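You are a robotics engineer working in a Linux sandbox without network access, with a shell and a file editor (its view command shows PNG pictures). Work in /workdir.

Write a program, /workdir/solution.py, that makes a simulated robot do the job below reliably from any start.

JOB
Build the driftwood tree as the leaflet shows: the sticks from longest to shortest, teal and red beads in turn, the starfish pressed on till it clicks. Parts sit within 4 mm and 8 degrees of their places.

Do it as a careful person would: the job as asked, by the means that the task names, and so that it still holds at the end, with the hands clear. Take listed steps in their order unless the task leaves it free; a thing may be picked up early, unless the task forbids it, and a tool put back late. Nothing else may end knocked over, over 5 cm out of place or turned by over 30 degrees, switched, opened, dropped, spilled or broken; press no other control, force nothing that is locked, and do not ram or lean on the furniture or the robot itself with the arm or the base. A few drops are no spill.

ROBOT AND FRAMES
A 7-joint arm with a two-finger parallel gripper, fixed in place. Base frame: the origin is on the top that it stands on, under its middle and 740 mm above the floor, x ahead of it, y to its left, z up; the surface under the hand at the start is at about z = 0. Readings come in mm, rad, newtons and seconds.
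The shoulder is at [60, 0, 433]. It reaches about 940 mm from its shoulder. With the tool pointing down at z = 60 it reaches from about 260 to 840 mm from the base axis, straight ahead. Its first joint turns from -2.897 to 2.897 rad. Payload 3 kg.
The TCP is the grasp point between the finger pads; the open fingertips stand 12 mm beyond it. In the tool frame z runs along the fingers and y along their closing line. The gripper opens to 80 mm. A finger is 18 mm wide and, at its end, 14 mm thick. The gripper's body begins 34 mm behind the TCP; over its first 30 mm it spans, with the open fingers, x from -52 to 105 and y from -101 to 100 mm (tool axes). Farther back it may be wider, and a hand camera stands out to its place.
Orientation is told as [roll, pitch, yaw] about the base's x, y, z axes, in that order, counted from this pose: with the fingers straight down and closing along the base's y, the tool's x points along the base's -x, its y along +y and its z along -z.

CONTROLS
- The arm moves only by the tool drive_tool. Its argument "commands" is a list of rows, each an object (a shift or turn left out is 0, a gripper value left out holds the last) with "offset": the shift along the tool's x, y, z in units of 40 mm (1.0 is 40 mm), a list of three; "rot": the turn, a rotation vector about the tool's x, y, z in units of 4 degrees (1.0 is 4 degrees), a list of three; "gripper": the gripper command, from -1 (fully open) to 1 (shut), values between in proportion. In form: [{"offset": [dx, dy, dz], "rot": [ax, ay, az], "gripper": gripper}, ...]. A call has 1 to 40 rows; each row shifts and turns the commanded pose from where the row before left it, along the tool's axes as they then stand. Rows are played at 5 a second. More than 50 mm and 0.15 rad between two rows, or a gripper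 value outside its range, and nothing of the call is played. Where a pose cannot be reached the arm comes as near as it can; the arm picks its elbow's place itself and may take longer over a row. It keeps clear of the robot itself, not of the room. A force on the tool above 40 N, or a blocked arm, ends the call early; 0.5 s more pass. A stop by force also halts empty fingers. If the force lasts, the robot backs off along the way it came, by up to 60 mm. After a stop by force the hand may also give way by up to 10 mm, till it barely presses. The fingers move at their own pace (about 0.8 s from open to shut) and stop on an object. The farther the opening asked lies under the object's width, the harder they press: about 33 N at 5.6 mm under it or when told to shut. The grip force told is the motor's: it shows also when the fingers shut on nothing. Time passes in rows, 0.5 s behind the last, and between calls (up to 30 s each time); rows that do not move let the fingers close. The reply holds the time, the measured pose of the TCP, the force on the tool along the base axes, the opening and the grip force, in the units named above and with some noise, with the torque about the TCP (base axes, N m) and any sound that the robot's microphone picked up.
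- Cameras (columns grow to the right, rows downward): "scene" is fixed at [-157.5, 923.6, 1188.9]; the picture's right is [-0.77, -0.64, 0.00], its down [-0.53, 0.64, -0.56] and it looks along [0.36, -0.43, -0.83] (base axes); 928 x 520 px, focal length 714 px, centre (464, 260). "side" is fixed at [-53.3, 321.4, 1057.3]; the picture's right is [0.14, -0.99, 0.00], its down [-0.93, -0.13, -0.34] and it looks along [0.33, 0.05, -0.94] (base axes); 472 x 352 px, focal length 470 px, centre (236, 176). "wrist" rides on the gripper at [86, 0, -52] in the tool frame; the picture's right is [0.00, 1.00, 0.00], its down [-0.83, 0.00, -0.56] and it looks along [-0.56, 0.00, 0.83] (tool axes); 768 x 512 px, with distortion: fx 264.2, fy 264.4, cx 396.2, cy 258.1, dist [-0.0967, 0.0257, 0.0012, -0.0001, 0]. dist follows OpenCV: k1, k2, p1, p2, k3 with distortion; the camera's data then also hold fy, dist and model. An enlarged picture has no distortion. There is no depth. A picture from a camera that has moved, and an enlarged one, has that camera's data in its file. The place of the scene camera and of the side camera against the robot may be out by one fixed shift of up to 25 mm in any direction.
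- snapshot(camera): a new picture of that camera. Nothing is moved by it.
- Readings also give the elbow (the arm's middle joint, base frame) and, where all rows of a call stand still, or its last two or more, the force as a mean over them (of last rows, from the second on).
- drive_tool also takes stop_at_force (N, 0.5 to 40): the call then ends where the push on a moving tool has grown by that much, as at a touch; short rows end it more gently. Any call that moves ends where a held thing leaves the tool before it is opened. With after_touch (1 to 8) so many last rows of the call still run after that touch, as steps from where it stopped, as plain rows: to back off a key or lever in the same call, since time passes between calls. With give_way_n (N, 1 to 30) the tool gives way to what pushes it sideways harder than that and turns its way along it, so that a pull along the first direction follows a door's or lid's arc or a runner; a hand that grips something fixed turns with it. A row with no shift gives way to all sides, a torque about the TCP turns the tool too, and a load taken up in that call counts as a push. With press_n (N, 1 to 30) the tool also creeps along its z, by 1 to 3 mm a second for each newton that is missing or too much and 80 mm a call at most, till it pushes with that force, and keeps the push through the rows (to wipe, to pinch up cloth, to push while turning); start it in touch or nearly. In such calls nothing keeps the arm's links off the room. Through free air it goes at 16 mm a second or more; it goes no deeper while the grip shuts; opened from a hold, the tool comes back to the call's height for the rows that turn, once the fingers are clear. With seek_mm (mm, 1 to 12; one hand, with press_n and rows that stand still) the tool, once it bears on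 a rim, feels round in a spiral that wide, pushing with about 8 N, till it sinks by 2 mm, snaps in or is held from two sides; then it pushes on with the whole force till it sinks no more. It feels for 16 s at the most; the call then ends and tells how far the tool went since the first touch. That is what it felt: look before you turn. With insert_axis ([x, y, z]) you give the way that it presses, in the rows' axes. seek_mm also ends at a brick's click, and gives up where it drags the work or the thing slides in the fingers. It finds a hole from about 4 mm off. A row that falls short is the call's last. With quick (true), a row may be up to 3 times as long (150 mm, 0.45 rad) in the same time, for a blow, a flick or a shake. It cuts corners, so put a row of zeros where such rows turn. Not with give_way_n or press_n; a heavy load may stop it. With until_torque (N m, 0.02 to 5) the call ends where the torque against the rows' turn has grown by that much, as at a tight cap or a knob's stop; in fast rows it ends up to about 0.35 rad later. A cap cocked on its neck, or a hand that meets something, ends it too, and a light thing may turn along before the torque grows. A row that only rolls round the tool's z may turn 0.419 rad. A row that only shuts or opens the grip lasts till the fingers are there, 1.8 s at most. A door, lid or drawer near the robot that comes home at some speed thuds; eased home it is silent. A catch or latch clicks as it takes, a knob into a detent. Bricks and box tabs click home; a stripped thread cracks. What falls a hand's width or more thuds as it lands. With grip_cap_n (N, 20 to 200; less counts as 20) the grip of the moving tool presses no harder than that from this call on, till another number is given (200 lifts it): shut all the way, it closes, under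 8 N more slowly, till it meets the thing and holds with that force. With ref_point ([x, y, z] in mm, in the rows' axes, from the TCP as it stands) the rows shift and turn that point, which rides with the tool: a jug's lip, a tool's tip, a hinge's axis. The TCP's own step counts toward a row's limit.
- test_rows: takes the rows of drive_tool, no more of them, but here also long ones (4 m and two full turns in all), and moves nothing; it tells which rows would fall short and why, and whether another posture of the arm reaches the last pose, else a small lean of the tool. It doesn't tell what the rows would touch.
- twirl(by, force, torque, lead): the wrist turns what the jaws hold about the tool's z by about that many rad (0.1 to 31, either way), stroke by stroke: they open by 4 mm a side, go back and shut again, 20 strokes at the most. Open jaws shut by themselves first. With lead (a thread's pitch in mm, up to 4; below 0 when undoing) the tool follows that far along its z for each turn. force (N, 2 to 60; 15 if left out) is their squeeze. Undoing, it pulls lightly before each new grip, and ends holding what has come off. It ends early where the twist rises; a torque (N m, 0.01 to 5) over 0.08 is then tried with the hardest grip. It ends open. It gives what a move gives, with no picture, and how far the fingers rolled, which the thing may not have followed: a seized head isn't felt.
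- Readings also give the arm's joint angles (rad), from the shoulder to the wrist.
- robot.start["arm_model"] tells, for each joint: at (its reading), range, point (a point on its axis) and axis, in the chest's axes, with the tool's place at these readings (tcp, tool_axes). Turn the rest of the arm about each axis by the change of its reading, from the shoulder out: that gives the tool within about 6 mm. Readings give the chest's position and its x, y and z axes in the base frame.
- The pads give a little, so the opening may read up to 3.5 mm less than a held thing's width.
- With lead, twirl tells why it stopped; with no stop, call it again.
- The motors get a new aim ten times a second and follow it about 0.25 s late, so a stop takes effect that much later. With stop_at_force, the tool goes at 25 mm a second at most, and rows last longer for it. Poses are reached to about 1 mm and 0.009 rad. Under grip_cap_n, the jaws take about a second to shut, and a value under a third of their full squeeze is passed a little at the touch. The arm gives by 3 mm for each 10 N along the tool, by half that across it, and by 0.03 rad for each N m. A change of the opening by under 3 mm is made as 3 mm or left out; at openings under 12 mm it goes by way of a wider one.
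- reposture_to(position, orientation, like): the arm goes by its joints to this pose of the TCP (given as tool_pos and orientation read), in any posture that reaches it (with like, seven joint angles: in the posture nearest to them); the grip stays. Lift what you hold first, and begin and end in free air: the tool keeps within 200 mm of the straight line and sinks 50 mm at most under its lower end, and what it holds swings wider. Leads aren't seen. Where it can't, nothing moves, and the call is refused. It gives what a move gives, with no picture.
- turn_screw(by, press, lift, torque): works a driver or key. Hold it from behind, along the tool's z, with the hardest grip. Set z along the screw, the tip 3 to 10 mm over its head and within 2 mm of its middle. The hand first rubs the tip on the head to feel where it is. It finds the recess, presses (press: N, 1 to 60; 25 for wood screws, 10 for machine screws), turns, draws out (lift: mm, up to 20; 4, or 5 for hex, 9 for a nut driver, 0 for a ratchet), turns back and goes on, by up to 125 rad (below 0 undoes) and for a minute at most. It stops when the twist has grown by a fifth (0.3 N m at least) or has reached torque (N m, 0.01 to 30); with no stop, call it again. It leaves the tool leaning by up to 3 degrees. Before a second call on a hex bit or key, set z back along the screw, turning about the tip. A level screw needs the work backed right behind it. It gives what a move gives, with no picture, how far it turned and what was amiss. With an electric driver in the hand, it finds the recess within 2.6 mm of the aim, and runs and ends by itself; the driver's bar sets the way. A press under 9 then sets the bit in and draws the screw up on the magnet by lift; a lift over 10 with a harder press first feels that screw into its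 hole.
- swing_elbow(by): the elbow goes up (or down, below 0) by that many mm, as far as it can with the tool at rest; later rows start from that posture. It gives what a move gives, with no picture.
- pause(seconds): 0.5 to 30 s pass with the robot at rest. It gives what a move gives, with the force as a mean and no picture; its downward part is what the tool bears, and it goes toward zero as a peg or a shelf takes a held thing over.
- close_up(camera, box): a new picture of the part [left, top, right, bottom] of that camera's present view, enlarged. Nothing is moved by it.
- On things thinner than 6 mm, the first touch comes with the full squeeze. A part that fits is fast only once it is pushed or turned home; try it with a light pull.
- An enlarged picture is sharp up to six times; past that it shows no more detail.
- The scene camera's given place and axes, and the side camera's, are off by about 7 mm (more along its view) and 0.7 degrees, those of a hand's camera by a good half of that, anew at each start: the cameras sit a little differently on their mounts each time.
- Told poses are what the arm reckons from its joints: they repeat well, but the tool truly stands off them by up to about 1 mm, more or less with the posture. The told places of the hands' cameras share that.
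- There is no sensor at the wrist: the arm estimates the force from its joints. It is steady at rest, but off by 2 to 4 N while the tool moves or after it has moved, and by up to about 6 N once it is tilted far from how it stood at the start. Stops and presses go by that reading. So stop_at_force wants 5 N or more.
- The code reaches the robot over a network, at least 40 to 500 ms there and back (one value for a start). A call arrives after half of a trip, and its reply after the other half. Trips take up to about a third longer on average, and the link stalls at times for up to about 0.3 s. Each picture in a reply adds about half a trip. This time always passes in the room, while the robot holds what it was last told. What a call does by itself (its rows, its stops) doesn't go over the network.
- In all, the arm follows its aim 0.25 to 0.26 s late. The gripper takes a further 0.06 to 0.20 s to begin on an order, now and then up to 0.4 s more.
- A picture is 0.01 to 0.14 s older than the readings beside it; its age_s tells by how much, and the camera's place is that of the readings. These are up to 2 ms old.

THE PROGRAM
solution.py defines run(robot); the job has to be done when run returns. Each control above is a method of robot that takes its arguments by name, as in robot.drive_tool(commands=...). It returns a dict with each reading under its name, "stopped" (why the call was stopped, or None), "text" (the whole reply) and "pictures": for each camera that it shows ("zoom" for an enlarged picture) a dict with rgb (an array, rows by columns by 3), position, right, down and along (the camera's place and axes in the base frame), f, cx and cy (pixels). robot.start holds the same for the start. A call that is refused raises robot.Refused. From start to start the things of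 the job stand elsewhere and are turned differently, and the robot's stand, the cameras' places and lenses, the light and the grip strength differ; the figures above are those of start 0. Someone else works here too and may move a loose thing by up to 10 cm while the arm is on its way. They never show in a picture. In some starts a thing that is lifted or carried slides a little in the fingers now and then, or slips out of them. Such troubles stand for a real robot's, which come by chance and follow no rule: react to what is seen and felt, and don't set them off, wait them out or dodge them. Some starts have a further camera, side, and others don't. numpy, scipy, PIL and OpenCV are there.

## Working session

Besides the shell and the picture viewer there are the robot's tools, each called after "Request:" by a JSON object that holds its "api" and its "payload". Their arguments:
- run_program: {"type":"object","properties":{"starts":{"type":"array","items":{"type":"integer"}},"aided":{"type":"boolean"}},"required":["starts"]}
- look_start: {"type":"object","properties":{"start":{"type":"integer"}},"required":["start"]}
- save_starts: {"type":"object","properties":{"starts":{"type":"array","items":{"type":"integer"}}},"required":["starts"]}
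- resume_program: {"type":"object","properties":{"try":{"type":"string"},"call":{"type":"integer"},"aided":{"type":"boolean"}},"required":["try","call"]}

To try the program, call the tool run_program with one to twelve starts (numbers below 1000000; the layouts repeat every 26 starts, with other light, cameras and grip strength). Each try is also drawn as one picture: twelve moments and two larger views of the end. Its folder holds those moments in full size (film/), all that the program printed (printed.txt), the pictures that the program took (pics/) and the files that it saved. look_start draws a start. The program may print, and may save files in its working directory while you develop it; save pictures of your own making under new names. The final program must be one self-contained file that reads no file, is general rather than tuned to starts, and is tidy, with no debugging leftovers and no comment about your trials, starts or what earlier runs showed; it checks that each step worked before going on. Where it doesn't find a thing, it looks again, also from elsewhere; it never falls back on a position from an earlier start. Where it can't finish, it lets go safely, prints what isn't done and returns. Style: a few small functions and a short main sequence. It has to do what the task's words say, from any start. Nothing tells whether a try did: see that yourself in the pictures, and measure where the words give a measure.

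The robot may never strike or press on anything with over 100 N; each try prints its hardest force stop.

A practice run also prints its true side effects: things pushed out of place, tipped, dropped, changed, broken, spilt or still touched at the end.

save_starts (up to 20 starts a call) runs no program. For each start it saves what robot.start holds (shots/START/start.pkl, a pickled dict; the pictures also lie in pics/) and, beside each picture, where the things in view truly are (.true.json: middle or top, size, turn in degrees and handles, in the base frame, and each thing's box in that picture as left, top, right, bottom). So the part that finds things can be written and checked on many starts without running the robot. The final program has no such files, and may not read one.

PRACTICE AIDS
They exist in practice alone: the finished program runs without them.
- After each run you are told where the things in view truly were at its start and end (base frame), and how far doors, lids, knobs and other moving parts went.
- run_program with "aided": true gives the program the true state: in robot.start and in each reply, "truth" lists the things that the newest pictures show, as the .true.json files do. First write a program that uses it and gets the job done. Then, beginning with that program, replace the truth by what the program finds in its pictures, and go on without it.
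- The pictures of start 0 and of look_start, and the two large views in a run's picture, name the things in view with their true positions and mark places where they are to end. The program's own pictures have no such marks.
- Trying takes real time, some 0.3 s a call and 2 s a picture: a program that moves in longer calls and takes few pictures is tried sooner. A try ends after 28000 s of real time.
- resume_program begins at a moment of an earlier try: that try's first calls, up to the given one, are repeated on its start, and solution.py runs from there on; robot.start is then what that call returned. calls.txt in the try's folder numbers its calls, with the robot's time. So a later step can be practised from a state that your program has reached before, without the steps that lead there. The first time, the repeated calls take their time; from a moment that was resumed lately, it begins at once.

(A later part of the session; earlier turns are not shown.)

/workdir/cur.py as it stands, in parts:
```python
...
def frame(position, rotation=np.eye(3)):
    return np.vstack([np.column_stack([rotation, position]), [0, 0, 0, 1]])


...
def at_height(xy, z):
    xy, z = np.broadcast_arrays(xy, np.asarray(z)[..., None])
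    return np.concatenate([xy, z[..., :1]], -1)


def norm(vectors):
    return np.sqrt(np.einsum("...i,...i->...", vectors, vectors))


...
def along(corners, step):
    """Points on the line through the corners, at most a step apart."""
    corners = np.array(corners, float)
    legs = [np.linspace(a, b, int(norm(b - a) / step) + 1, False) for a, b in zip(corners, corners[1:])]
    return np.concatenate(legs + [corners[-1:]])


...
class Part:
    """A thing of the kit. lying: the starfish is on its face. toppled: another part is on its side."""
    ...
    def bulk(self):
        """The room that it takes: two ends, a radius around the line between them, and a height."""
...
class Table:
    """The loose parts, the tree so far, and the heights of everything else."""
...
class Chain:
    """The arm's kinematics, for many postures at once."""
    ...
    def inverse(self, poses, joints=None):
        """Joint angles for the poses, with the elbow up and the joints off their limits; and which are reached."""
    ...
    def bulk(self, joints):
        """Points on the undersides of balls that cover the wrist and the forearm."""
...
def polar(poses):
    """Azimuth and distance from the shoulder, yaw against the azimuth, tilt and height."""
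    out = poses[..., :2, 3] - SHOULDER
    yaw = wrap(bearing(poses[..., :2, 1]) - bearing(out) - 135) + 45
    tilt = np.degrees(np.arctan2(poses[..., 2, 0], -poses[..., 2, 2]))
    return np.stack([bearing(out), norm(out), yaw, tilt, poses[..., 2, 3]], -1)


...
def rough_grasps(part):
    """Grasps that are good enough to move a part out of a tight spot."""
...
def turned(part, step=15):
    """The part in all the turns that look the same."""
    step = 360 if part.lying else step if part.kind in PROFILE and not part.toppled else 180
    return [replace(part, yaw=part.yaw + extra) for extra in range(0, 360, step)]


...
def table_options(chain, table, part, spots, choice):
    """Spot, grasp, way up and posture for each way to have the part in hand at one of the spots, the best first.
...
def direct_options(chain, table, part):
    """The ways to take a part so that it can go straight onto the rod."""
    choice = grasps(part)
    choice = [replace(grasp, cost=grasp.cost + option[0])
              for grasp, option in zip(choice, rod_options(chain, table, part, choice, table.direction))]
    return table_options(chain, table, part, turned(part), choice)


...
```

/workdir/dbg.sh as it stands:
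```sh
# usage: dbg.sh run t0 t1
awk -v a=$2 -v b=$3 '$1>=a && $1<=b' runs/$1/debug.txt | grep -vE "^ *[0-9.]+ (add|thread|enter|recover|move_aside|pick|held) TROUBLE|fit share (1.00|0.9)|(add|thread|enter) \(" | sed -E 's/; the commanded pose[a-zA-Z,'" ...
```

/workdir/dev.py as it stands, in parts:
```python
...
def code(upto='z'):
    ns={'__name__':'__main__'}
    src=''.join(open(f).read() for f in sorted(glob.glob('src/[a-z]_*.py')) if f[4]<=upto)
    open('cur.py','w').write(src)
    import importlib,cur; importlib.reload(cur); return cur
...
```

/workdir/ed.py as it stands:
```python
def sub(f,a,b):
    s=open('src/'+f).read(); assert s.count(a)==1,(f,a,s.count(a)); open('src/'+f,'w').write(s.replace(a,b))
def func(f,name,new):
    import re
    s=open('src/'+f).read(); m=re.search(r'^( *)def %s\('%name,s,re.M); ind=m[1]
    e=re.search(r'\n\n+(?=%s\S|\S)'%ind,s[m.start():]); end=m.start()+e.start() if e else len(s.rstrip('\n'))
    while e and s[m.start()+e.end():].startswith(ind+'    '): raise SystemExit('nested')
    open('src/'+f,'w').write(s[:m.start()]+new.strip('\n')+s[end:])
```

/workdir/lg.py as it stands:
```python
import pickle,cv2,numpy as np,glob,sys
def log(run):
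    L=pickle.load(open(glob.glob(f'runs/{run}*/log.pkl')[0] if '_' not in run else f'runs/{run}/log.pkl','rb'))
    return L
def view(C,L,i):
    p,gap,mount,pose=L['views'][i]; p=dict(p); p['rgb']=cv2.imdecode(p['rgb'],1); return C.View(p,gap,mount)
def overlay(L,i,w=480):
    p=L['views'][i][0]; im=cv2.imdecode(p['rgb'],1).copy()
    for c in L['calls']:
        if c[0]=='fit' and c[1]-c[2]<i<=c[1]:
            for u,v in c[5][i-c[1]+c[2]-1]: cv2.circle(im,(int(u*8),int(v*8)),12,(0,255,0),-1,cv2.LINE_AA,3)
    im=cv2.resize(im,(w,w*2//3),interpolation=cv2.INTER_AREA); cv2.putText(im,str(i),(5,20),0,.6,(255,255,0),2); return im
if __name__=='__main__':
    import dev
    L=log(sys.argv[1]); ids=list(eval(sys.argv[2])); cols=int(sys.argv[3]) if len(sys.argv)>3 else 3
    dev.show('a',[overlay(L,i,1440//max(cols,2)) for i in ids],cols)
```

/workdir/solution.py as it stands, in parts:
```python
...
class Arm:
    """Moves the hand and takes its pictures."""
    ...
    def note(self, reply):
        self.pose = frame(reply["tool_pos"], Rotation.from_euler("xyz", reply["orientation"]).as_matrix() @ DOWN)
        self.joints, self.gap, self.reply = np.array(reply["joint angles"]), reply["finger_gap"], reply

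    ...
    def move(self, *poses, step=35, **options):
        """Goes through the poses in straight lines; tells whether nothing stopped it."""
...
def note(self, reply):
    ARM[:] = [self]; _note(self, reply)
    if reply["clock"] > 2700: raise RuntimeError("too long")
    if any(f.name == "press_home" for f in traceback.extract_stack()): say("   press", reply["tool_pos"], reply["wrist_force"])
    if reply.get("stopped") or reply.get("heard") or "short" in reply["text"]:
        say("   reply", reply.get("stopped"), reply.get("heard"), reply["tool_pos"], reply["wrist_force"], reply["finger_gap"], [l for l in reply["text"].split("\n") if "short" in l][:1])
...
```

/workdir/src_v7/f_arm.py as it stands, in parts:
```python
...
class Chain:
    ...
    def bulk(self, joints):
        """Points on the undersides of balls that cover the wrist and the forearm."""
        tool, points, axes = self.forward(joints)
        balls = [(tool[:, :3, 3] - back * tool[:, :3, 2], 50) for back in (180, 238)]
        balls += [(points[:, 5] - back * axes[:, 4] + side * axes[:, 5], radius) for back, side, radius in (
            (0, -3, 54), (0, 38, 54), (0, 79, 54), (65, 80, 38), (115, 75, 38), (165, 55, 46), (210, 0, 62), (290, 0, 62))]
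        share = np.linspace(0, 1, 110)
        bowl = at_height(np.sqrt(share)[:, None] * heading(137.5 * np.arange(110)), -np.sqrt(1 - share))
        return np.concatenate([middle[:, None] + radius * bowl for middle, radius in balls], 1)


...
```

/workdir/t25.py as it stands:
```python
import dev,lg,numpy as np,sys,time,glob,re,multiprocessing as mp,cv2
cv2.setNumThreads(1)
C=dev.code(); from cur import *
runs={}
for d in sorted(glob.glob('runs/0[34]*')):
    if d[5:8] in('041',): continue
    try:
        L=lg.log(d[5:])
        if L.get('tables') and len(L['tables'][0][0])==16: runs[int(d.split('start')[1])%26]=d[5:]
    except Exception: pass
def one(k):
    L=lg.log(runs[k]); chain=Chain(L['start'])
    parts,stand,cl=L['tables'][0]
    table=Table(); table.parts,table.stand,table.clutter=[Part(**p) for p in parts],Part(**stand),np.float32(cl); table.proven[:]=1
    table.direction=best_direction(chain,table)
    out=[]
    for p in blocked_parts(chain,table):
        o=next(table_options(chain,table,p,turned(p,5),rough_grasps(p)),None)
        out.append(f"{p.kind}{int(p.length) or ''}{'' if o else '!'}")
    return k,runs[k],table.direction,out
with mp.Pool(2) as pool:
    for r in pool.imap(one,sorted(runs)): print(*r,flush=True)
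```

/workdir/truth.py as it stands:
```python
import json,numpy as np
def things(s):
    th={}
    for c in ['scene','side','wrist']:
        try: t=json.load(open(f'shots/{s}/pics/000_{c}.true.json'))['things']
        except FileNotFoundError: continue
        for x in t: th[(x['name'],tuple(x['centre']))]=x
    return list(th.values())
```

```bash
cd /workdir && python3 - <<'E'
from ed import *
sub('f_arm.py','''        """Points on the undersides of balls that cover the wrist and the forearm."""
''','''        """Points on the undersides of balls that cover the wrist and the forearm, which may roll if the wrist is straight."""
''')
sub('f_arm.py','''        share = np.linspace(0, 1, 110)
''','''        roll = 45 * (np.abs(joints[:, 5:6]) < 0.3) * np.cross(axes[:, 4], axes[:, 5])
        balls += [(points[:, 5] + 72 * axes[:, 5] + side * roll, 56) for side in (-1, 1)]
        share = np.linspace(0, 1, 110)
''')
E
time python3 - < t25.py > /tmp/after.txt; diff /tmp/before.txt /tmp/after.txt
```

```text
8c8
< 8 040_start138 156 ['stick168', 'star']
---
> 8 040_start138 156 ['stick168', 'star!']
11c11
< 11 038_start37 0 []
---
> 11 038_start37 0 ['teal']
16c16
< 16 039_start120 12 ['teal', 'teal', 'star']
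---
> 16 039_start120 12 ['trunk', 'teal', 'teal', 'star']
20c20
< 20 040_start150 168 ['stick108', 'star!']
---
> 20 040_start150 168 ['stick108!', 'star!']
25c25
< 25 039_start129 132 ['red']
---
> 25 039_start129 132 ['trunk', 'red']
real	5m16.728s
user	9m51.595s
sys	0m12.885s
```

```bash
cd /workdir && python3 - <<'E'
from ed import *
sub('f_arm.py','side * roll, 56)','side * roll, 54)')
E
sed -e 's/sorted(runs))/(8,11,16,20,25))/' t25.py > t26.py; python3 - < t26.py; grep -E "star" runs/040_start138/debug.txt | grep -E "first_reach|pick|move_aside|slide" | cut -c1-200
```

```text
8 040_start138 156 ['stick168', 'star!']
11 038_start37 0 ['teal']
16 039_start120 12 ['trunk', 'teal', 'teal', 'star']
20 040_start150 168 ['stick108!', 'star!']
25 039_start129 132 ['trunk', 'red']
  231.5 first_reachable () -> (<star [ 483.7 -130.3] 50 lying>, <grasp at [-9.4  6.7 41.7] rv [ 32.8 -82.9 -22.1] w 40.0>, (<pose [506.  -93.3  15.5] [98. 13.]>)) [0.1s, view 23]
  245.0 pick (<star [ 483.7 -130.3] 50 lying>) -> True [0.4s, view 24]
  385.9 pick (<star [ 196.  -150.5] 160 lying>) -> False [0.1s, view 40]
  394.4 first_reachable () -> (<star [ 385.3 -167. ] 160 lying>, <grasp at [-21.3  -0.   30. ] rv [110.9 -43.6 -58.9] w 0.0>, (<pose [ 165.  -139.2   29.2] [-27.  25.]>)) [0.7s, view 40]
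  418.8 slide_out (<star [ 387.5 -166.3] 160 lying>) -> None [0.7s, view 40]
  418.8 move_aside (<star [ 387.5 -166.3] 160 lying>) -> None [4.2s, view 40]
 1202.9 first_reachable () -> (<star [ 382.1 -166. ] 160 lying>, <grasp at [-5.5  0.  23.8] rv [ -0. -94.  -0.] w 40.0>, (<pose [ 359.1 -157.7   14.5] [188.   5.]>)) [0.1s, view 151]
 1216.5 pick (<star [ 382.1 -166. ] 160 lying>) -> True [0.3s, view 152]
```

```bash
cd /workdir && cat > t27.py <<'E'
import dev,lg,numpy as np,sys,time,glob,re,multiprocessing as mp,cv2
cv2.setNumThreads(1)
C=dev.code(); from cur import *
import importlib.util
src=open('cur.py').read().replace('roll = 45 *','roll = 0 *'); open('/tmp/old.py','w').write(src)
spec=importlib.util.spec_from_file_location('old','/tmp/old.py'); O=importlib.util.module_from_spec(spec); sys.modules['old']=O; spec.loader.exec_module(O)
for run,kind,length,direct in (('040_start138','star',0,0),('038_start37','teal',0,1),('039_start120','trunk',0,1),('039_start129','trunk',0,1),('040_start150','stick',108,0)):
    L=lg.log(run); chain=O.Chain(L['start'])
    parts,stand,cl=L['tables'][0]
    table=O.Table(); table.parts,table.stand,table.clutter=[O.Part(**p) for p in parts],O.Part(**stand),np.float32(cl); table.proven[:]=1
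    for p in table.parts:
        if p.kind==kind and p.length==length:
            rod=at_height(table.stand.xy,np.arange(35,275.1,5))
            for s,g,w,j in islice(O.direct_options(chain,table,p) if direct else O.table_options(chain,table,p,O.turned(p,5),O.rough_grasps(p)),2):
                poses=np.array([frame(x,w[0][:3,:3]) for x in along([a[:3,3] for a in w],30)]); q=chain.inverse(poses,np.tile(j,(len(poses),1)))[0]
                d=[norm(b[:,None]-rod).min() for b in chain.bulk(q)]; d2=[norm(b[:,None]-rod).min() for b in Chain(L['start']).bulk(q)]
                print(run,kind,np.round(p.xy),np.round(table.stand.xy),np.round(polar(w[0])[2:4]),'j6',np.round(q[[0,len(q)//2,-1],5],2),'clear',round(min(d)),round(min(d2)))
E
python3 - < t27.py
```

```text
040_start138 star [ 485. -131.] [460.  28.] [98. 18.] j6 [0.18 0.42 0.88] clear 26 1
040_start138 star [ 485. -131.] [460.  28.] [98. 13.] j6 [0.07 0.36 0.86] clear 32 2
038_start37 teal [304. -87.] [395.  43.] [-40.  42.] j6 [0.66 1.01 1.5 ] clear 100 100
038_start37 teal [304. -87.] [395.  43.] [-25.  42.] j6 [0.67 1.06 1.56] clear 74 74
038_start37 teal [446. -91.] [395.  43.] [118.  15.] j6 [-0.29  0.26  0.79] clear 35 27
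038_start37 teal [ 353. -244.] [395.  43.] [-80.  42.] j6 [0.73 0.93 1.29] clear 304 304
038_start37 teal [ 353. -244.] [395.  43.] [-95.  42.] j6 [0.69 0.83 1.15] clear 292 292
038_start37 teal [524. -12.] [395.  43.] [-29.  15.] j6 [0.42 0.73 1.16] clear 54 54
038_start37 teal [524. -12.] [395.  43.] [-44.  15.] j6 [0.38 0.69 1.12] clear 54 54
039_start120 trunk [401. 355.] [288. 395.] [164.  15.] j6 [-0.29 -0.02  0.54] clear 45 20
039_start120 trunk [401. 355.] [288. 395.] [134.  15.] j6 [-0.15  0.17  0.67] clear 21 21
039_start129 trunk [455. 294.] [330. 338.] [113.  15.] j6 [0.05 0.32 0.78] clear 24 3
039_start129 trunk [455. 294.] [330. 338.] [173.  15.] j6 [-0.31 -0.05  0.52] clear 29 2
```

```bash
cd /workdir && python3 - <<'E'
from ed import *
sub('f_arm.py','roll = 45 * (np.abs(joints[:, 5:6]) < 0.3) * np.cross','roll = np.clip(30 - 150 * joints[:, 5:6], 0, 45) * np.cross')
E
python3 - < t26.py; sh dbg.sh 040_start150 196 1800 170 | grep -E "first_reach|pick|move_aside|slide|star|reply" | head -90
```

```text
8 040_start138 156 ['stick168', 'star!']
11 038_start37 0 ['teal']
16 039_start120 12 ['teal', 'teal', 'star']
20 040_start150 168 ['stick108!', 'star!']
25 039_start129 132 ['trunk', 'red']
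  196.1 first_reachable () -> None [v 23]
  196.1 pick False [v 23]
  201.8 first_reachable () -> (<stick78 [ 413.2 -190.4] 345>, <grasp at [ 0.   0.  15.7] rv [ 0. 15.  0.] w 28.0>, (<pose [ 413.2 -190.4   15.7] [14. 15.]>)) [v 24]
  214.4 pick True [v 25]
  220.2 first_reachable () -> (<stick78 [602. 180.] 18>, <grasp at [-0.5 -0.4 15.3] rv [-0.5 15.1 -0.1] w 26.2>, (<pose [601.6 179.4  15.3] [ 0. 15.]>)) [v 25]
  227.2    reply stopped in row 6: touch[601.6, 179.3, 15.4] [0.9, -0.6, -0.7] 26.2 []
  231.9 move_aside (<stick108 [ 493.6 -128.8] -141>) -> None [v 25]
  241.2 first_reachable () -> None [v 26]
  241.2 pick False [v 26]
  250.9 first_reachable () -> (<stick108 [ 479.4 -165.9] -141>, <grasp at [37.   0.  28.6] rv [  9.4   9.4 -89.6] w 0.0>, (<pose [ 465.  -151.8   28.6] [-30.  12.]>)) [v 
  257.4    reply stopped in row 6: touch[465.1, -152.6, 28.7] [0.6, 0.0, 0.0] 0.0 []
  264.4 slide_out (<stick108 [ 479.1 -165.2] -141>) -> None [v 26]
  264.4 move_aside (<stick108 [ 479.1 -165.2] -141>) -> None [v 26]
  277.3 star_in () -> <star [  22. -157.] 270 lying> [v 27]
  277.3 look_at (<star [  22. -157.] 270 lying>) -> True [v 27]
  277.3 first_reachable () -> None [v 27]
  277.3 pick False [v 27]
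  292.2 first_reachable () -> (<stick138 [ 115.6 -168.9] 315>, <grasp at [33.   0.  16.6] rv [ 0. 45.  0.] w 28.0>, (<pose [ 139.  -192.2   16.6] [23. 45.]>)) [v 28]
  307.6 pick True [v 29]
  309.8 first_reachable () -> (<stick138 [ 250. -402.] -65>, <grasp at [32.8  0.4 16.8] rv [ 0.1 45.1  0.1] w 24.0>, (<pose [ 264.4 -431.5   16.8] [-0. 45.]>)) [v 29]
  315.8    reply stopped in row 6: touch[264.1, -431.4, 16.6] [2.0, -1.9, 0.5] 24.0 []
  320.6 move_aside (<star [  22. -157.] 270 lying>) -> None [v 29]
  332.1 star_in () -> <star [  22. -158.] 270 lying> [v 30]
  332.1 look_at (<star [  22. -158.] 270 lying>) -> True [v 30]
  332.1 first_reachable () -> None [v 30]
  332.1 pick False [v 30]
  339.5 first_reachable () -> (<star [  91.3 -198. ] 270 lying>, <grasp at [-21.6  -0.   30. ] rv [ 14.5 -63.6  -6.2] w 0.0>, (<pose [  22.  -191.    29.5] [26. 35.]>)) [
  346.8    reply stopped in row 7: touch[22.4, -190.5, 28.7] [2.7, -1.1, 1.1] 0.0 []
  356.3 slide_out (<star [  90.8 -198.1] 270 lying>) -> None [v 30]
  356.3 move_aside (<star [  90.8 -198.1] 270 lying>) -> None [v 30]
  375.6 first_reachable () -> (<stick258 [678.9 131.2] 42>, <grasp at [-60.    0.   13.8] rv [0. 0. 0.] w 28.0>, (<pose [634.1  91.3  13.8] [33.  0.]>)) [v 31]
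  389.9 pick True [v 32]
  406.4    reply None thud [371.6, -12.2, 234.3] [0.9, -0.6, -0.6] 40.6 []
  421.7 first_reachable () -> (<teal [364.2 117.4] 75>, <grasp at [ 0.   0.  16.7] rv [ 0. 42.  0.] w 22.0>, (<pose [364.2 117.4  16.7] [54. 42.]>)) [v 40]
  435.9 pick True [v 41]
  458.1    reply None thud [428.1, -22.8, 183.8] [0.8, -3.4, 0.4] 34.6 []
  478.5 first_reachable () -> (<stick228 [ 345.3 -253.6] 316>, <grasp at [50.   0.  15.7] rv [ 0. 15.  0.] w 28.0>, (<pose [ 381.4 -288.2   15.7] [-2. 15.]>)) [v 47]
  491.9 pick True [v 48]
  524.8 first_reachable () -> (<red [345.1 166.8] 30>, <grasp at [ 0.   0.  16.7] rv [ 0. 42.  0.] w 22.0>, (<pose [345.1 166.8  16.7] [-0. 42.]>)) [v 56]
  538.4 pick True [v 57]
  580.0 first_reachable () -> (<stick198 [565.2 264.3] 7>, <grasp at [63.   0.  16.8] rv [ 0. 35.  0.] w 28.0>, (<pose [627.7 272.1  16.8] [-19.  35.]>)) [v 63]
  592.2 pick True [v 64]
  629.6 first_reachable () -> (<teal [279.2  83.9] 60>, <grasp at [ 0.   0.  16.7] rv [ 0. 42.  0.] w 22.0>, (<pose [279.2  83.9  16.7] [39. 42.]>)) [v 72]
  644.6 pick True [v 73]
  682.4 first_reachable () -> (<stick168 [503.4  66.3] 132>, <grasp at [50.   0.  16.7] rv [ 0. 42.  0.] w 28.0>, (<pose [470.2 103.7  16.7] [117.  42.]>)) [v 79]
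  696.4 pick True [v 80]
  739.2 first_reachable () -> (<red [ 215.1 -284.6] 330>, <grasp at [ 0.   0.  16.7] rv [ 0. 42.  0.] w 22.0>, (<pose [ 215.1 -284.6   16.7] [31. 42.]>)) [v 88]
  753.3 pick True [v 89]
  795.2 first_reachable () -> (<stick138 [ 249.7 -401.8] 297>, <grasp at [33.   0.  16.7] rv [ 0. 42.  0.] w 28.0>, (<pose [ 264.4 -431.3   16.7] [ 1. 42.]>)) [v 95]
  808.0 pick True [v 96]
  843.3 first_reachable () -> (<teal [259.8 146.6] 30>, <grasp at [ 0.   0.  16.7] rv [ 0. 42.  0.] w 22.0>, (<pose [259.8 146.6  16.7] [-6. 42.]>)) [v 104]
  858.6 pick True [v 105]
  889.8 first_reachable () -> None [v 111]
  889.8 pick False [v 111]
  891.3 first_reachable () -> None [v 112]
  891.3 pick False [v 112]
  900.4 first_reachable () -> (<stick108 [ 439.4 -193.1] -146>, <grasp at [37.   0.  28.6] rv [  9.4   9.4 -89.6] w 0.0>, (<pose [ 461.5 -153.6   28.6] [-36.  12.]>)) [v 
  907.0    reply stopped in row 6: touch[462.5, -153.5, 28.8] [0.8, -1.6, 0.4] 0.0 []
  916.5 slide_out (<stick108 [ 436.5 -192.4] -146>) -> None [v 112]
  916.5 move_aside (<stick108 [ 436.5 -192.4] -146>) -> None [v 112]
  920.8 first_reachable () -> None [v 113]
  920.8 pick False [v 113]
  922.6 first_reachable () -> None [v 114]
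  922.6 pick False [v 114]
  926.2 first_reachable () -> (<stick108 [ 303.9 -179.5] -152>, <grasp at [37.   0.  28.6] rv [  9.4   9.4 -89.6] w 0.0>, (<pose [ 456.3 -153.9   28.6] [-41.  12.]>)) [v 
  932.4    reply stopped in row 6: touch[456.2, -153.9, 28.9] [1.1, -0.9, 1.6] 0.0 []
  950.0 slide_out (<stick108 [ 303.1 -183.5] -152>) -> None [v 114]
  950.0 move_aside (<stick108 [ 303.1 -183.5] -152>) -> None [v 114]
  955.6 first_reachable () -> None [v 115]
  955.6 pick False [v 115]
  962.6 first_reachable () -> (<stick108 [ 260.5 -177.1] 23 toppled>, <grasp at [-37.   27.    7.5] rv [ 69.3  69.3 -69.3] w 0.0>, (<pose [ 414.6 -166.2   40. ] [138.   0
  969.6 slide_out TROUBLE the stick is not where it was seen
  992.9 first_reachable () -> (<stick108 [ 455.6 -150.5] -159>, <grasp at [14.   0.  15.7] rv [ 0. 15.  0.] w 28.0>, (<pose [ 442.5 -155.5   15.7] [223.  15.]>)) [v 117]
 1007.3 pick True [v 118]
 1050.3 first_reachable () -> (<red [  79.8 -286.7] 255>, <grasp at [ 0.   0.  16.7] rv [ 0. 42.  0.] w 22.0>, (<pose [  79.8 -286.7   16.7] [-19.  42.]>)) [v 125]
 1064.7 pick True [v 126]
 1102.5 first_reachable () -> (<stick78 [601.4 179.2] 19>, <grasp at [ 0.   0.  16.7] rv [ 0. 42.  0.] w 28.0>, (<pose [601.4 179.2  16.7] [ 1. 42.]>)) [v 132]
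 1116.8 pick True [v 133]
 1149.1 first_reachable () -> (<teal [ 313.3 -298.4] 315>, <grasp at [-0.   0.  16.8] rv [ 0. 35.  0.] w 22.0>, (<pose [ 313.3 -298.4   16.8] [ 5. 35.]>)) [v 140]
 1163.5 pick True [v 141]
 1192.2 star_in () -> <star [  30.8 -163.1] 270 lying> [v 147]
 1192.2 look_at (<star [  30.8 -163.1] 270 lying>) -> True [v 147]
 1192.2 first_reachable () -> None [v 147]
 1192.2 pick False [v 147]
 1197.6 star_in () -> <star [  30.8 -162.1] 270 lying> [v 148]
 1197.6 look_at (<star [  30.8 -162.1] 270 lying>) -> True [v 148]
 1206.7 first_reachable () -> (<star [  30.8 -162.1] 270 lying>, <grasp at [-9.5 -6.7 41.8] rv [ 104.6  -41.9 -114.1] w 40.0>, (<pose [  24.1 -204.9   15.6] [154. -14.]>)
 1210.0 measured <star [  32.7 -153.7] -89 lying> [v 149]
 1219.6 star_in () -> <star [  30.8 -163.1] 270 lying> [v 150]
 1219.6 look_at (<star [  30.8 -163.1] 270 lying>) -> True [v 150]
```

```bash
cd /workdir && sh dbg.sh 040_start150 1206 1800 190 | grep -v "fit share\|press\|star_in" | head -70; python3 lg.py 040_start150 '[27,30,147,149,112,113,114,115,116]' 3
```

```text
 1206.7 first_reachable () -> (<star [  30.8 -162.1] 270 lying>, <grasp at [-9.5 -6.7 41.8] rv [ 104.6  -41.9 -114.1] w 40.0>, (<pose [  24.1 -204.9   15.6] [154. -14.]>)) [v 148]
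 1210.0 measured <star [  32.7 -153.7] -89 lying> [v 149]
 1219.6 look_at (<star [  30.8 -163.1] 270 lying>) -> True [v 150]
 1219.6 recover (<star [  30.8 -163.1] 270 lying>) -> None [v 150]
 1224.1 look_at (<star [  30.8 -162.1] 270 lying>) -> True [v 151]
 1224.1 first_reachable () -> None [v 151]
 1224.1 pick False [v 151]
 1229.2 look_at (<star [  30.8 -161.1] 270 lying>) -> True [v 152]
 1236.5 first_reachable () -> (<star [  30.8 -161.1] 270 lying>, <grasp at [-9.5 -6.7 41.8] rv [ 104.6  -41.9 -114.1] w 40.0>, (<pose [  24.1 -203.9   15.6] [154. -14.]>)) [v 152]
 1239.6 measured <star [  29.7 -158.4] -88 lying> [v 153]
 1248.5    reply stopped in row 3: the held thing left the tool[23.5, -206.3, 48.1] [1.8, 1.4, -0.5] 0.0 []
 1260.2 look_at (<star [  31.  -159.7] 290 lying>) -> True [v 154]
 1260.2 recover (<star [  31.  -159.7] 290 lying>) -> None [v 154]
 1263.5 look_at (<star [  32.3 -159.2] 290 lying>) -> True [v 155]
 1263.5 first_reachable () -> None [v 155]
 1263.5 pick False [v 155]
 1267.8 look_at (<star [  32.6 -160.6] 290 lying>) -> True [v 156]
 1278.0 first_reachable () -> (<star [  32.6 -160.6] 290 lying>, <grasp at [-9.5 -6.7 41.8] rv [ 104.6  -41.9 -114.1] w 40.0>, (<pose [  40.9 -203.1   15.6] [169. -14.]>)) [v 156]
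 1281.1 measured <star [  36.6 -154. ] -75 lying> [v 157]
 1288.1    reply stopped in row 1: touch[40.4, -197.5, 20.0] [0.2, 0.4, 1.1] 52.6 []
 1299.1 look_at (<star [  40.2 -156.8] 280 lying>) -> True [v 158]
 1376.9 stock True <stand [427.6 -22.6] 0> <star [  39.6 -158.1] 280 lying>
 1376.9 survey () -> True [v 172]
 1376.9 recover (<star [  40.2 -156.8] 280 lying>) -> None [v 172]
 1422.4 look_at (<star [  41.2 -157.2] 280 lying>) -> True [v 173]
 1422.4 first_reachable () -> None [v 173]
 1422.4 pick False [v 173]
 1427.2 look_at (<star [  39.8 -157.4] 280 lying>) -> True [v 174]
 1434.6 first_reachable () -> (<star [  39.8 -157.4] 280 lying>, <grasp at [-9.5 -6.7 41.8] rv [ 104.6  -41.9 -114.1] w 40.0>, (<pose [  40.6 -200.6   15.6] [160. -14.]>)) [v 174]
 1438.0 measured <star [  38.9 -152. ] -76 lying> [v 175]
 1444.9    reply stopped in row 1: touch[42.8, -194.7, 21.4] [0.4, 0.5, 1.5] 52.6 []
 1455.7 look_at (<star [  35.1 -158.8] 290 lying>) -> True [v 176]
 1455.7 recover (<star [  35.1 -158.8] 290 lying>) -> None [v 176]
 1459.3 look_at (<star [  33.4 -158.3] 290 lying>) -> True [v 177]
 1459.3 first_reachable () -> None [v 177]
 1459.3 pick False [v 177]
 1463.9 look_at (<star [  34.6 -159.8] 290 lying>) -> True [v 178]
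 1472.0 first_reachable () -> (<star [  34.6 -159.8] 290 lying>, <grasp at [-9.5 -6.7 41.8] rv [ 104.6  -41.9 -114.1] w 40.0>, (<pose [  42.9 -202.3   15.6] [169. -14.]>)) [v 178]
 1475.2 measured <star [  40.4 -148.2] -76 lying> [v 179]
 1485.0 look_at (<star [  34.9 -159.3] 290 lying>) -> True [v 180]
 1485.0 recover (<star [  34.9 -159.3] 290 lying>) -> None [v 180]
 1488.1 look_at (<star [  35.2 -158.8] 290 lying>) -> True [v 181]
 1488.1 first_reachable () -> None [v 181]
 1488.1 pick False [v 181]
 1491.8 look_at (<star [  34.4 -158.3] 290 lying>) -> True [v 182]
 1499.2 first_reachable () -> (<star [  34.4 -158.3] 290 lying>, <grasp at [-9.5 -6.7 41.8] rv [ 104.6  -41.9 -114.1] w 40.0>, (<pose [  42.7 -200.7   15.6] [169. -14.]>)) [v 182]
 1502.4 measured <star [  38.4 -155.2] -76 lying> [v 183]
 1514.3    reply stopped in row 15: the held thing left the tool[29.2, -348.2, 241.9] [0.3, 0.4, -0.2] 0.0 []
 1523.9 look_at (<star [  -4.2 -290.7] 150 lying>) -> True [v 184]
 1602.2 stock True <stand [427.6 -22.6] 0> <star [  -6.1 -291. ] 150 lying>
 1602.2 survey () -> True [v 198]
 1602.2 recover (<star [  -4.2 -290.7] 150 lying>) -> None [v 198]
 1646.8 look_at (<star [  -6.1 -290. ] 150 lying>) -> True [v 199]
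 1657.5 first_reachable () -> (<star [  -6.1 -290. ] 150 lying>, <grasp at [-6.1  0.  24.2] rv [ -0. -90.  -0.] w 40.0>, (<pose [ -27.7 -277.5   15.1] [-102.    9.]>)) [v 199]
 1660.7 measured <star [  -7.3 -290. ] 149 lying> [v 200]
 1673.1 pick True [v 200]
 1679.0    reply None None [285.4, -281.8, 412.8] [-0.2, 0.4, -1.3] 36.5 ['out of reach, approached as far as the arm can: row 25 (row 25: joint 4 at its end (1 is at the shoulder); short by
 1682.9 held <grasp at [-5.7 -0.9 23.6] rv [ -5.2 -90.   -4.8] w 36.5> [v 201]
 1686.4 rod_fit () -> [428.55 -22.7 ] [v 203]
 1686.4 held <grasp at [-5.6 -1.3 23.4] rv [ -6.7 -90.   -6.3] w 36.5> [v 204]
 1694.1    reply stopped in row 6: touch[428.4, -28.6, 286.9] [2.4, -1.9, 4.1] 36.2 []
 1697.1    reply None snap [427.9, -28.5, 285.6] [-1.2, -1.9, 17.8] 36.2 []
```

View /workdir/view/a.png

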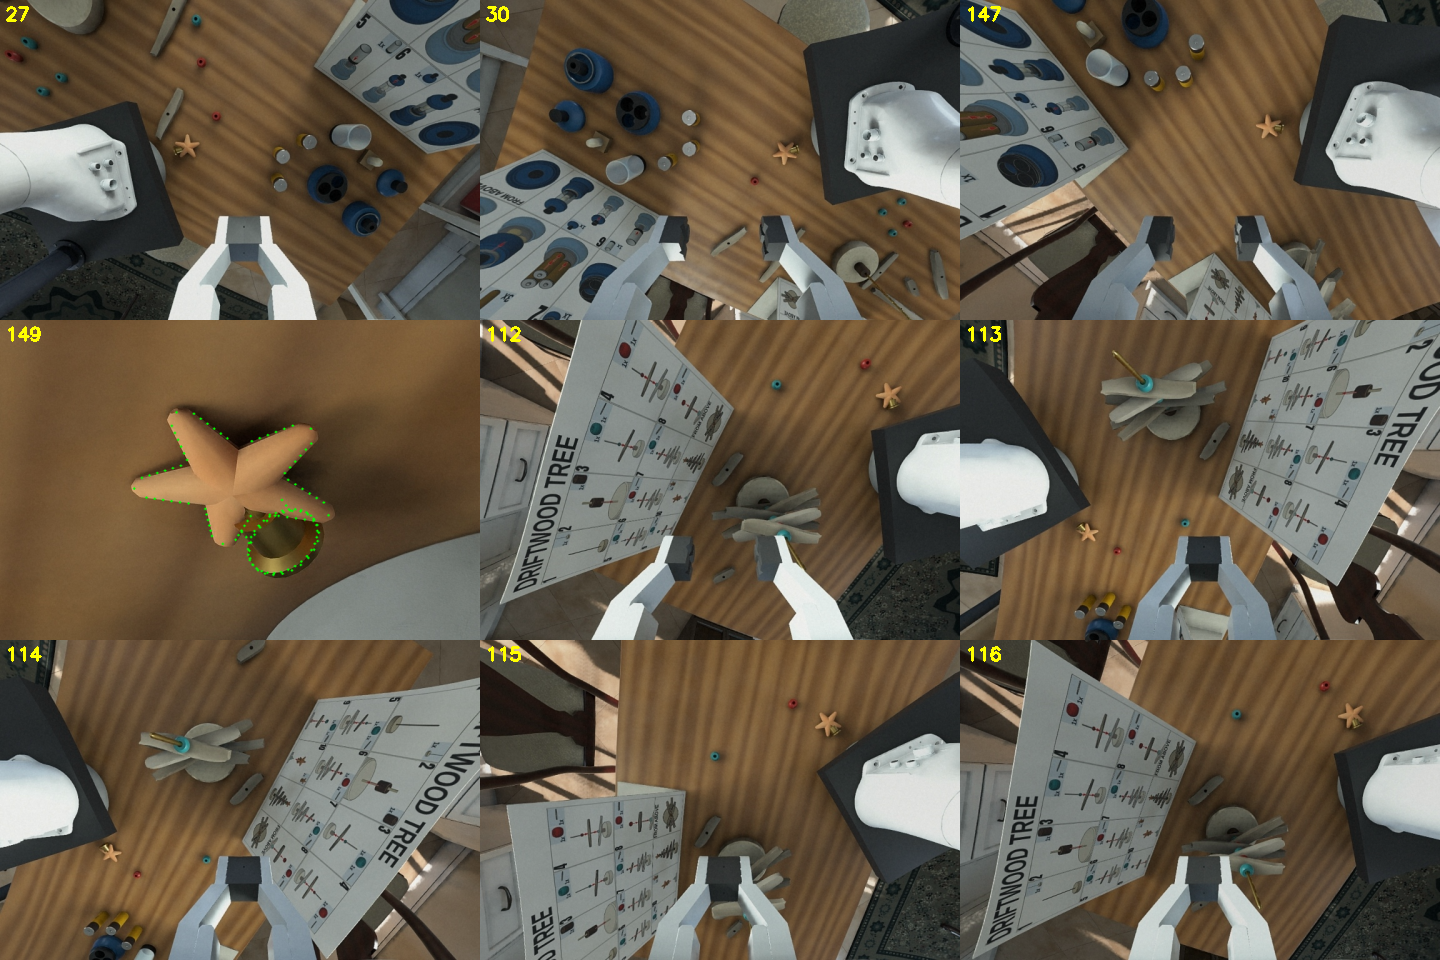

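```bash
cd /workdir; awk '($2>250 && $2<266) || ($2>339 && $2<358)' runs/040_start150/calls.txt; grep -h "slide_out" runs/0[234]*/debug.txt | wc -l; for f in $(grep -l "slide_out" runs/0[34]*/debug.txt); do echo $f; grep -A6 -E "slide_out \(" $f | grep -E "slide_out|look_at" | cut -c1-90 | head -8; done
```

```text
115 250.9 s reposture_to
116 251.0 s test_rows
117 252.1 s drive_tool
118 254.9 s drive_tool
119 255.8 s drive_tool
120 257.4 s drive_tool
121 261.0 s drive_tool
122 264.4 s drive_tool
152 339.5 s drive_tool
153 339.6 s test_rows
154 340.7 s drive_tool
155 343.7 s drive_tool
156 344.8 s drive_tool
157 346.8 s drive_tool
158 353.0 s drive_tool
159 356.3 s drive_tool
120
runs/032_start31/debug.txt
runs/036_start19/debug.txt
runs/036_start20/debug.txt
  296.2 slide_out (<stick108 [ 479.2 -165. ] -141>) -> None [4.7s, view 24]
  304.3 look_at (<stick108 [ 493.  -130.3] -144>) -> True [0.4s, view 25]
  326.4 slide_out (<stick108 [ 476.4 -167.2] -144>) -> None [2.4s, view 25]
  342.9 look_at (<star [  23. -157.] 270 lying>) -> True [4.0s, view 26]
  352.2 look_at (<stick138 [ 115.8 -168.3] 135>) -> True [0.5s, view 27]
  437.5 slide_out (<star [  32.1 -164.5] 270 lying>) -> None [2.8s, view 29]
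  452.0 look_at (<star [  25.7 -159.6] 280 lying>) -> True [3.8s, view 30]
 1282.3 slide_out (<stick108 [ 306.7 -188.4] -148>) -> None [1.5s, view 116]
runs/036_start23/debug.txt
runs/039_start125/debug.txt
runs/040_start138/debug.txt
  418.8 slide_out (<star [ 387.5 -166.3] 160 lying>) -> None [0.7s, view 40]
  430.4 look_at (<stick258 [568.2 163.3] 130>) -> True [0.4s, view 41]
runs/040_start150/debug.txt
  264.4 slide_out (<stick108 [ 479.1 -165.2] -141>) -> None [4.1s, view 26]
  277.3 look_at (<star [  22. -157.] 270 lying>) -> True [2.7s, view 27]
  283.8 look_at (<stick138 [ 115.6 -168.9] 135>) -> True [0.5s, view 28]
  356.3 slide_out (<star [  90.8 -198.1] 270 lying>) -> None [2.2s, view 30]
  372.3 look_at (<stick258 [678.9 131.2] -138>) -> True [0.4s, view 31]
  916.5 slide_out (<stick108 [ 436.5 -192.4] -146>) -> None [3.2s, view 112]
  920.8 look_at (<stick108 [ 488.6 -137. ] -152>) -> True [0.4s, view 113]
  922.6 look_at (<stick108 [ 489.  -136.5] -152>) -> True [0.4s, view 114]
```

```bash
cd /workdir && cat > mk.sh <<'E'
# usage: mk.sh file  -> solution.py = src + file (own run)
cat src/[a-z]_*.py $1 > solution.py
E
cat > x1.py <<'E'
def run(robot):
    robot.start.setdefault("pictures", {})
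    w = robot.snapshot(camera="wrist")
    arm = Arm.__new__(Arm); arm.robot = robot; arm.note(w)
    start = arm.pose; goal = np.array([-14.4, -37.1, 0])
    print(np.round(start[:3, 3], 1), arm.reply["wrist_force"])
    for k in range(1, 7):
        arm.move(frame(goal * (k - 1) / 5 - 3.5 * Z) @ start, step=3, stop_at_force=20)
        print(arm.reply["stopped"], arm.reply["tool_pos"], arm.reply["wrist_force"])
    robot.close_up(camera="wrist", box=[250, 200, 550, 400])
E
sh mk.sh x1.py
```

```text
(no output)
```

Request:
{"api": "resume_program", "payload": {"try": "040_start150", "call": 120}}

```text
start 150: the program crashed; ended at 258 s after 1 calls; force stops 0; side effects: drift stick is still touched; picture: runs/042_start150/film.png
truly, at the start (base frame, mm): stone tree stand middle [428.0, -23.0, 137.0], turned 35.0 degrees; trunk piece middle [303.0, 29.0, 14.0], turned 170.0 degrees; driftwood stick middle [679.0, 132.0, 8.0], turned 40.0 degrees; teal bead middle [364.0, 117.0, 7.0], turned 143.0 degrees; driftwood stick middle [345.0, -253.0, 8.0], turned -42.0 degrees; red bead middle [215.0, -284.0, 7.0], turned -46.0 degrees; driftwood stick middle [565.0, 264.0, 8.0], turned -174.0 degrees; teal bead middle [260.0, 147.0, 7.0], turned -117.0 degrees; driftwood stick middle [503.0, 66.0, 8.0], turned -46.0 degrees; red bead middle [80.0, -286.0, 7.0], turned 64.0 degrees; driftwood stick middle [115.0, -169.0, 8.0], turned -48.0 degrees; teal bead middle [313.0, -298.0, 7.0], turned -159.0 degrees; driftwood stick middle [493.0, -128.0, 8.0], turned -138.0 degrees; red bead middle [345.0, 167.0, 7.0], turned -87.0 degrees; driftwood stick middle [413.0, -190.0, 8.0], turned 162.0 degrees; teal bead middle [279.0, 84.0, 7.0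], turned -150.0 degrees
truly, at the end (base frame, mm): stone tree stand middle [428.0, -23.0, 137.0], turned 35.0 degrees; trunk piece middle [428.0, -23.0, 49.0], turned 40.0 degrees; driftwood stick middle [679.0, 132.0, 8.0], turned 40.0 degrees; teal bead middle [364.0, 117.0, 7.0], turned 143.0 degrees; driftwood stick middle [345.0, -253.0, 8.0], turned -42.0 degrees; red bead middle [215.0, -284.0, 7.0], turned -46.0 degrees; driftwood stick middle [565.0, 264.0, 8.0], turned -174.0 degrees; teal bead middle [260.0, 147.0, 7.0], turned -117.0 degrees; driftwood stick middle [503.0, 66.0, 8.0], turned -46.0 degrees; red bead middle [80.0, -286.0, 7.0], turned 64.0 degrees; driftwood stick middle [115.0, -169.0, 8.0], turned -48.0 degrees; teal bead middle [313.0, -298.0, 7.0], turned -159.0 degrees; driftwood stick middle [493.0, -128.0, 7.0], turned -138.0 degrees; red bead middle [345.0, 167.0, 7.0], turned -87.0 degrees; driftwood stick middle [601.0, 179.0, 8.0], turned -165.0 degrees; teal bead middle [279.0, 84.0, 7.0], turned -150.0 degrees
Traceback (most recent call last):
  File "solution.py", line 1526, in run
    arm = Arm.__new__(Arm); arm.robot = robot; arm.note(w)
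                                               ~~~~~~~~^^^
  File "solution.py", line 791, in note
    self.pose = frame(reply["tool_pos"], Rotation.from_euler("xyz", reply["orientation"]).as_matrix() @ DOWN)
                      ~~~~~^^^^^^^^^^^^
KeyError: 'tool_pos'
```

```bash
cd /workdir && sed -i 's/arm.note(w)/arm.note(robot.start)/; /w = robot.snapshot/d; /setdefault/d' x1.py && sed -i 's/^    print(np.round(start/    robot.close_up(camera="wrist", box=[250, 200, 550, 400])\n    print(np.round(start/' x1.py && sh mk.sh x1.py && cat x1.py
```

```text
def run(robot):
    arm = Arm.__new__(Arm); arm.robot = robot; arm.note(robot.start)
    start = arm.pose; goal = np.array([-14.4, -37.1, 0])
    robot.close_up(camera="wrist", box=[250, 200, 550, 400])
    print(np.round(start[:3, 3], 1), arm.reply["wrist_force"])
    for k in range(1, 7):
        arm.move(frame(goal * (k - 1) / 5 - 3.5 * Z) @ start, step=3, stop_at_force=20)
        print(arm.reply["stopped"], arm.reply["tool_pos"], arm.reply["wrist_force"])
    robot.close_up(camera="wrist", box=[250, 200, 550, 400])
```

Request:
{"api": "resume_program", "payload": {"try": "040_start150", "call": 120}}

```text
start 150: the program ran to its end; ended at 265 s after 8 calls; force stops 1, the hardest at 40 N; side effects: none; picture: runs/043_start150/film.png
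truly, at the start (base frame, mm): stone tree stand middle [428.0, -23.0, 137.0], turned 35.0 degrees; trunk piece middle [303.0, 29.0, 14.0], turned 170.0 degrees; driftwood stick middle [679.0, 132.0, 8.0], turned 40.0 degrees; teal bead middle [364.0, 117.0, 7.0], turned 143.0 degrees; driftwood stick middle [345.0, -253.0, 8.0], turned -42.0 degrees; red bead middle [215.0, -284.0, 7.0], turned -46.0 degrees; driftwood stick middle [565.0, 264.0, 8.0], turned -174.0 degrees; teal bead middle [260.0, 147.0, 7.0], turned -117.0 degrees; driftwood stick middle [503.0, 66.0, 8.0], turned -46.0 degrees; red bead middle [80.0, -286.0, 7.0], turned 64.0 degrees; driftwood stick middle [115.0, -169.0, 8.0], turned -48.0 degrees; teal bead middle [313.0, -298.0, 7.0], turned -159.0 degrees; driftwood stick middle [493.0, -128.0, 8.0], turned -138.0 degrees; red bead middle [345.0, 167.0, 7.0], turned -87.0 degrees; driftwood stick middle [413.0, -190.0, 8.0], turned 162.0 degrees; teal bead middle [279.0, 84.0, 7.0], turned -150.0 degrees
truly, at the end (base frame, mm): stone tree stand middle [428.0, -23.0, 137.0], turned 35.0 degrees; trunk piece middle [428.0, -23.0, 49.0], turned 40.0 degrees; driftwood stick middle [679.0, 132.0, 8.0], turned 40.0 degrees; teal bead middle [364.0, 117.0, 7.0], turned 143.0 degrees; driftwood stick middle [345.0, -253.0, 8.0], turned -42.0 degrees; red bead middle [215.0, -284.0, 7.0], turned -46.0 degrees; driftwood stick middle [565.0, 264.0, 8.0], turned -174.0 degrees; teal bead middle [260.0, 147.0, 7.0], turned -117.0 degrees; driftwood stick middle [503.0, 66.0, 8.0], turned -46.0 degrees; red bead middle [80.0, -286.0, 7.0], turned 64.0 degrees; driftwood stick middle [115.0, -169.0, 8.0], turned -48.0 degrees; teal bead middle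 [313.0, -298.0, 7.0], turned -159.0 degrees; driftwood stick middle [502.0, -111.0, 8.0], turned -135.0 degrees; red bead middle [345.0, 167.0, 7.0], turned -87.0 degrees; driftwood stick middle [601.0, 179.0, 8.0], turned -165.0 degrees; teal bead middle [279.0, 84.0, 7.0], turned -150.0 degrees
[ 465.1 -152.8   28.7] [0.6, 0.0, 0.0]
None [465.6, -152.6, 28.7] [-1.6, -0.3, 8.1]
None [465.6, -156.6, 28.8] [3.6, 9.1, 18.2]
stopped in row 4: the force on the tool passed its limit at 40 N (the readings are from after the stop); the commanded pose is now the measured one [464.4, -162.3, 28.4] [1.2, -0.4, -0.6]
None [456.0, -175.7, 25.2] [1.1, -0.5, -1.0]
None [454.0, -181.7, 25.1] [1.7, -0.3, -0.2]
None [450.6, -190.5, 25.4] [1.3, -0.1, -0.8]
```

```bash
cd /workdir && cp -r src src_v8 && cat t19.py; grep -h -E "slide_out" runs/0[234]*/debug.txt | awk '{print $3,$4}' | sort | uniq -c | sort -rn | head; for f in $(grep -l "slide_out" runs/0[23]*/debug.txt); do echo $f $(grep -c slide_out $f) $(grep -B3 -m1 slide_out $f | grep -E "pick|look_at" | cut -c1-80); done
```

```text
import dev,lg,numpy as np,sys,time,cv2
C=dev.code(); from cur import *
L=lg.log('039_start125'); chain=Chain(L['start'])
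parts,stand,cl=L['tables'][-1]
table=Table(); table.parts,table.stand,table.clutter=[Part(**p) for p in parts],Part(**stand),np.float32(cl)
P=np.array([p['xy'] for p in L['tables'][0][0]]); cv2.fillConvexPoly(table.proven, cv2.convexHull(np.int32(np.stack(table.cells(P)[::-1],1))), 1)
table.tree=[Part(k,table.stand.xy,36+FAN.get(l,0),l) for k,l in STEPS[:-1]]
part=table.parts[0]; t=time.time()
for s,g,w,j in islice(slide_options(chain,table,part),5): print(np.round(s.xy-part.xy),np.round(polar(w[0])),round(g.cost,1),round(time.time()-t,1))
print('done',round(time.time()-t,1))
rate, room, height = table.crowding(part), table.room(part), 14.5
goals = part.xy + np.multiply.outer((40, 80, 130, 190), heading(part.yaw + np.arange(0, 360, 15))).reshape(-1, 2)
goals=goals[np.argsort(-room[table.cells(goals)])]
ok=[g for g in goals if rate(carry(np.array([replace(part, xy=xy).pose() for xy in along([part.xy, g], 15)[2:]]),part_points(part))).max()<3]
print(len(ok),[np.round(g-part.xy).tolist() for g in ok[:16]])
for x in (33,40,46):
 for tilt in (-35,-25,-12,0,12,25,35,45):
  G=[replace(grasp_at(part,(x,0),yaw,tilt,0,0,height+heading(abs(tilt))@(12,9)),opening=0) for yaw in range(0,360,15)]
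  poses=np.array([part.pose()@inv(g.hold) for g in G]); hc=hand_costs(rate,poses,part,G[0]); c,J=arm_costs(chain,rate,poses,hc); r=chain.inverse(poses)[1]
  print(x,tilt,'\t',''.join('h' if not np.isfinite(h) else 'r' if not o else 'a' if not np.isfinite(cc) else 'W' if way_up(chain,rate,part,g,p,j) else '.' for h,cc,g,p,j,o in zip(hc,c,G,poses,J,r)))
    104 TROUBLE the
      8 (<stick108 [
      3 (<star [
      1 (<trunk [179.7
      1 (<trunk [175.1
      1 (<trunk [173.
      1 (<trunk [172.2
      1 (<star [259.6
runs/020_start17/debug.txt 21
runs/020_start6/debug.txt 1 434.0 pick (<red [ 152.9 -722.1] 0>) -> False [0.2s, view 50]
runs/023_start43/debug.txt 1
runs/024_start11/debug.txt 15 944.3 pick (<red [145.2 3.7] 0>) -> False [0.3s, view 109]
runs/024_start14/debug.txt 16 312.3 pick (<star [510.7 -93.7] 320 lying>) -> False [0.1s, view 25]
runs/032_start31/debug.txt 15 403.6 pick (<red [336.3 17.4] 0>) -> False [0.3s, view 29]
runs/036_start19/debug.txt 16 192.8 pick (<red [ 93.7 251.4] 0>) -> False [0.7s, view 21]
runs/036_start20/debug.txt 7
runs/036_start23/debug.txt 10 312.6 pick (<trunk [862.2 289.2] 86 toppled>) -> False [0.1s, view 32]
runs/039_start125/debug.txt 12 1499.1 pick (<star [503.4 603.8] 20 lying>) -> False [0.1s, view 172]
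```

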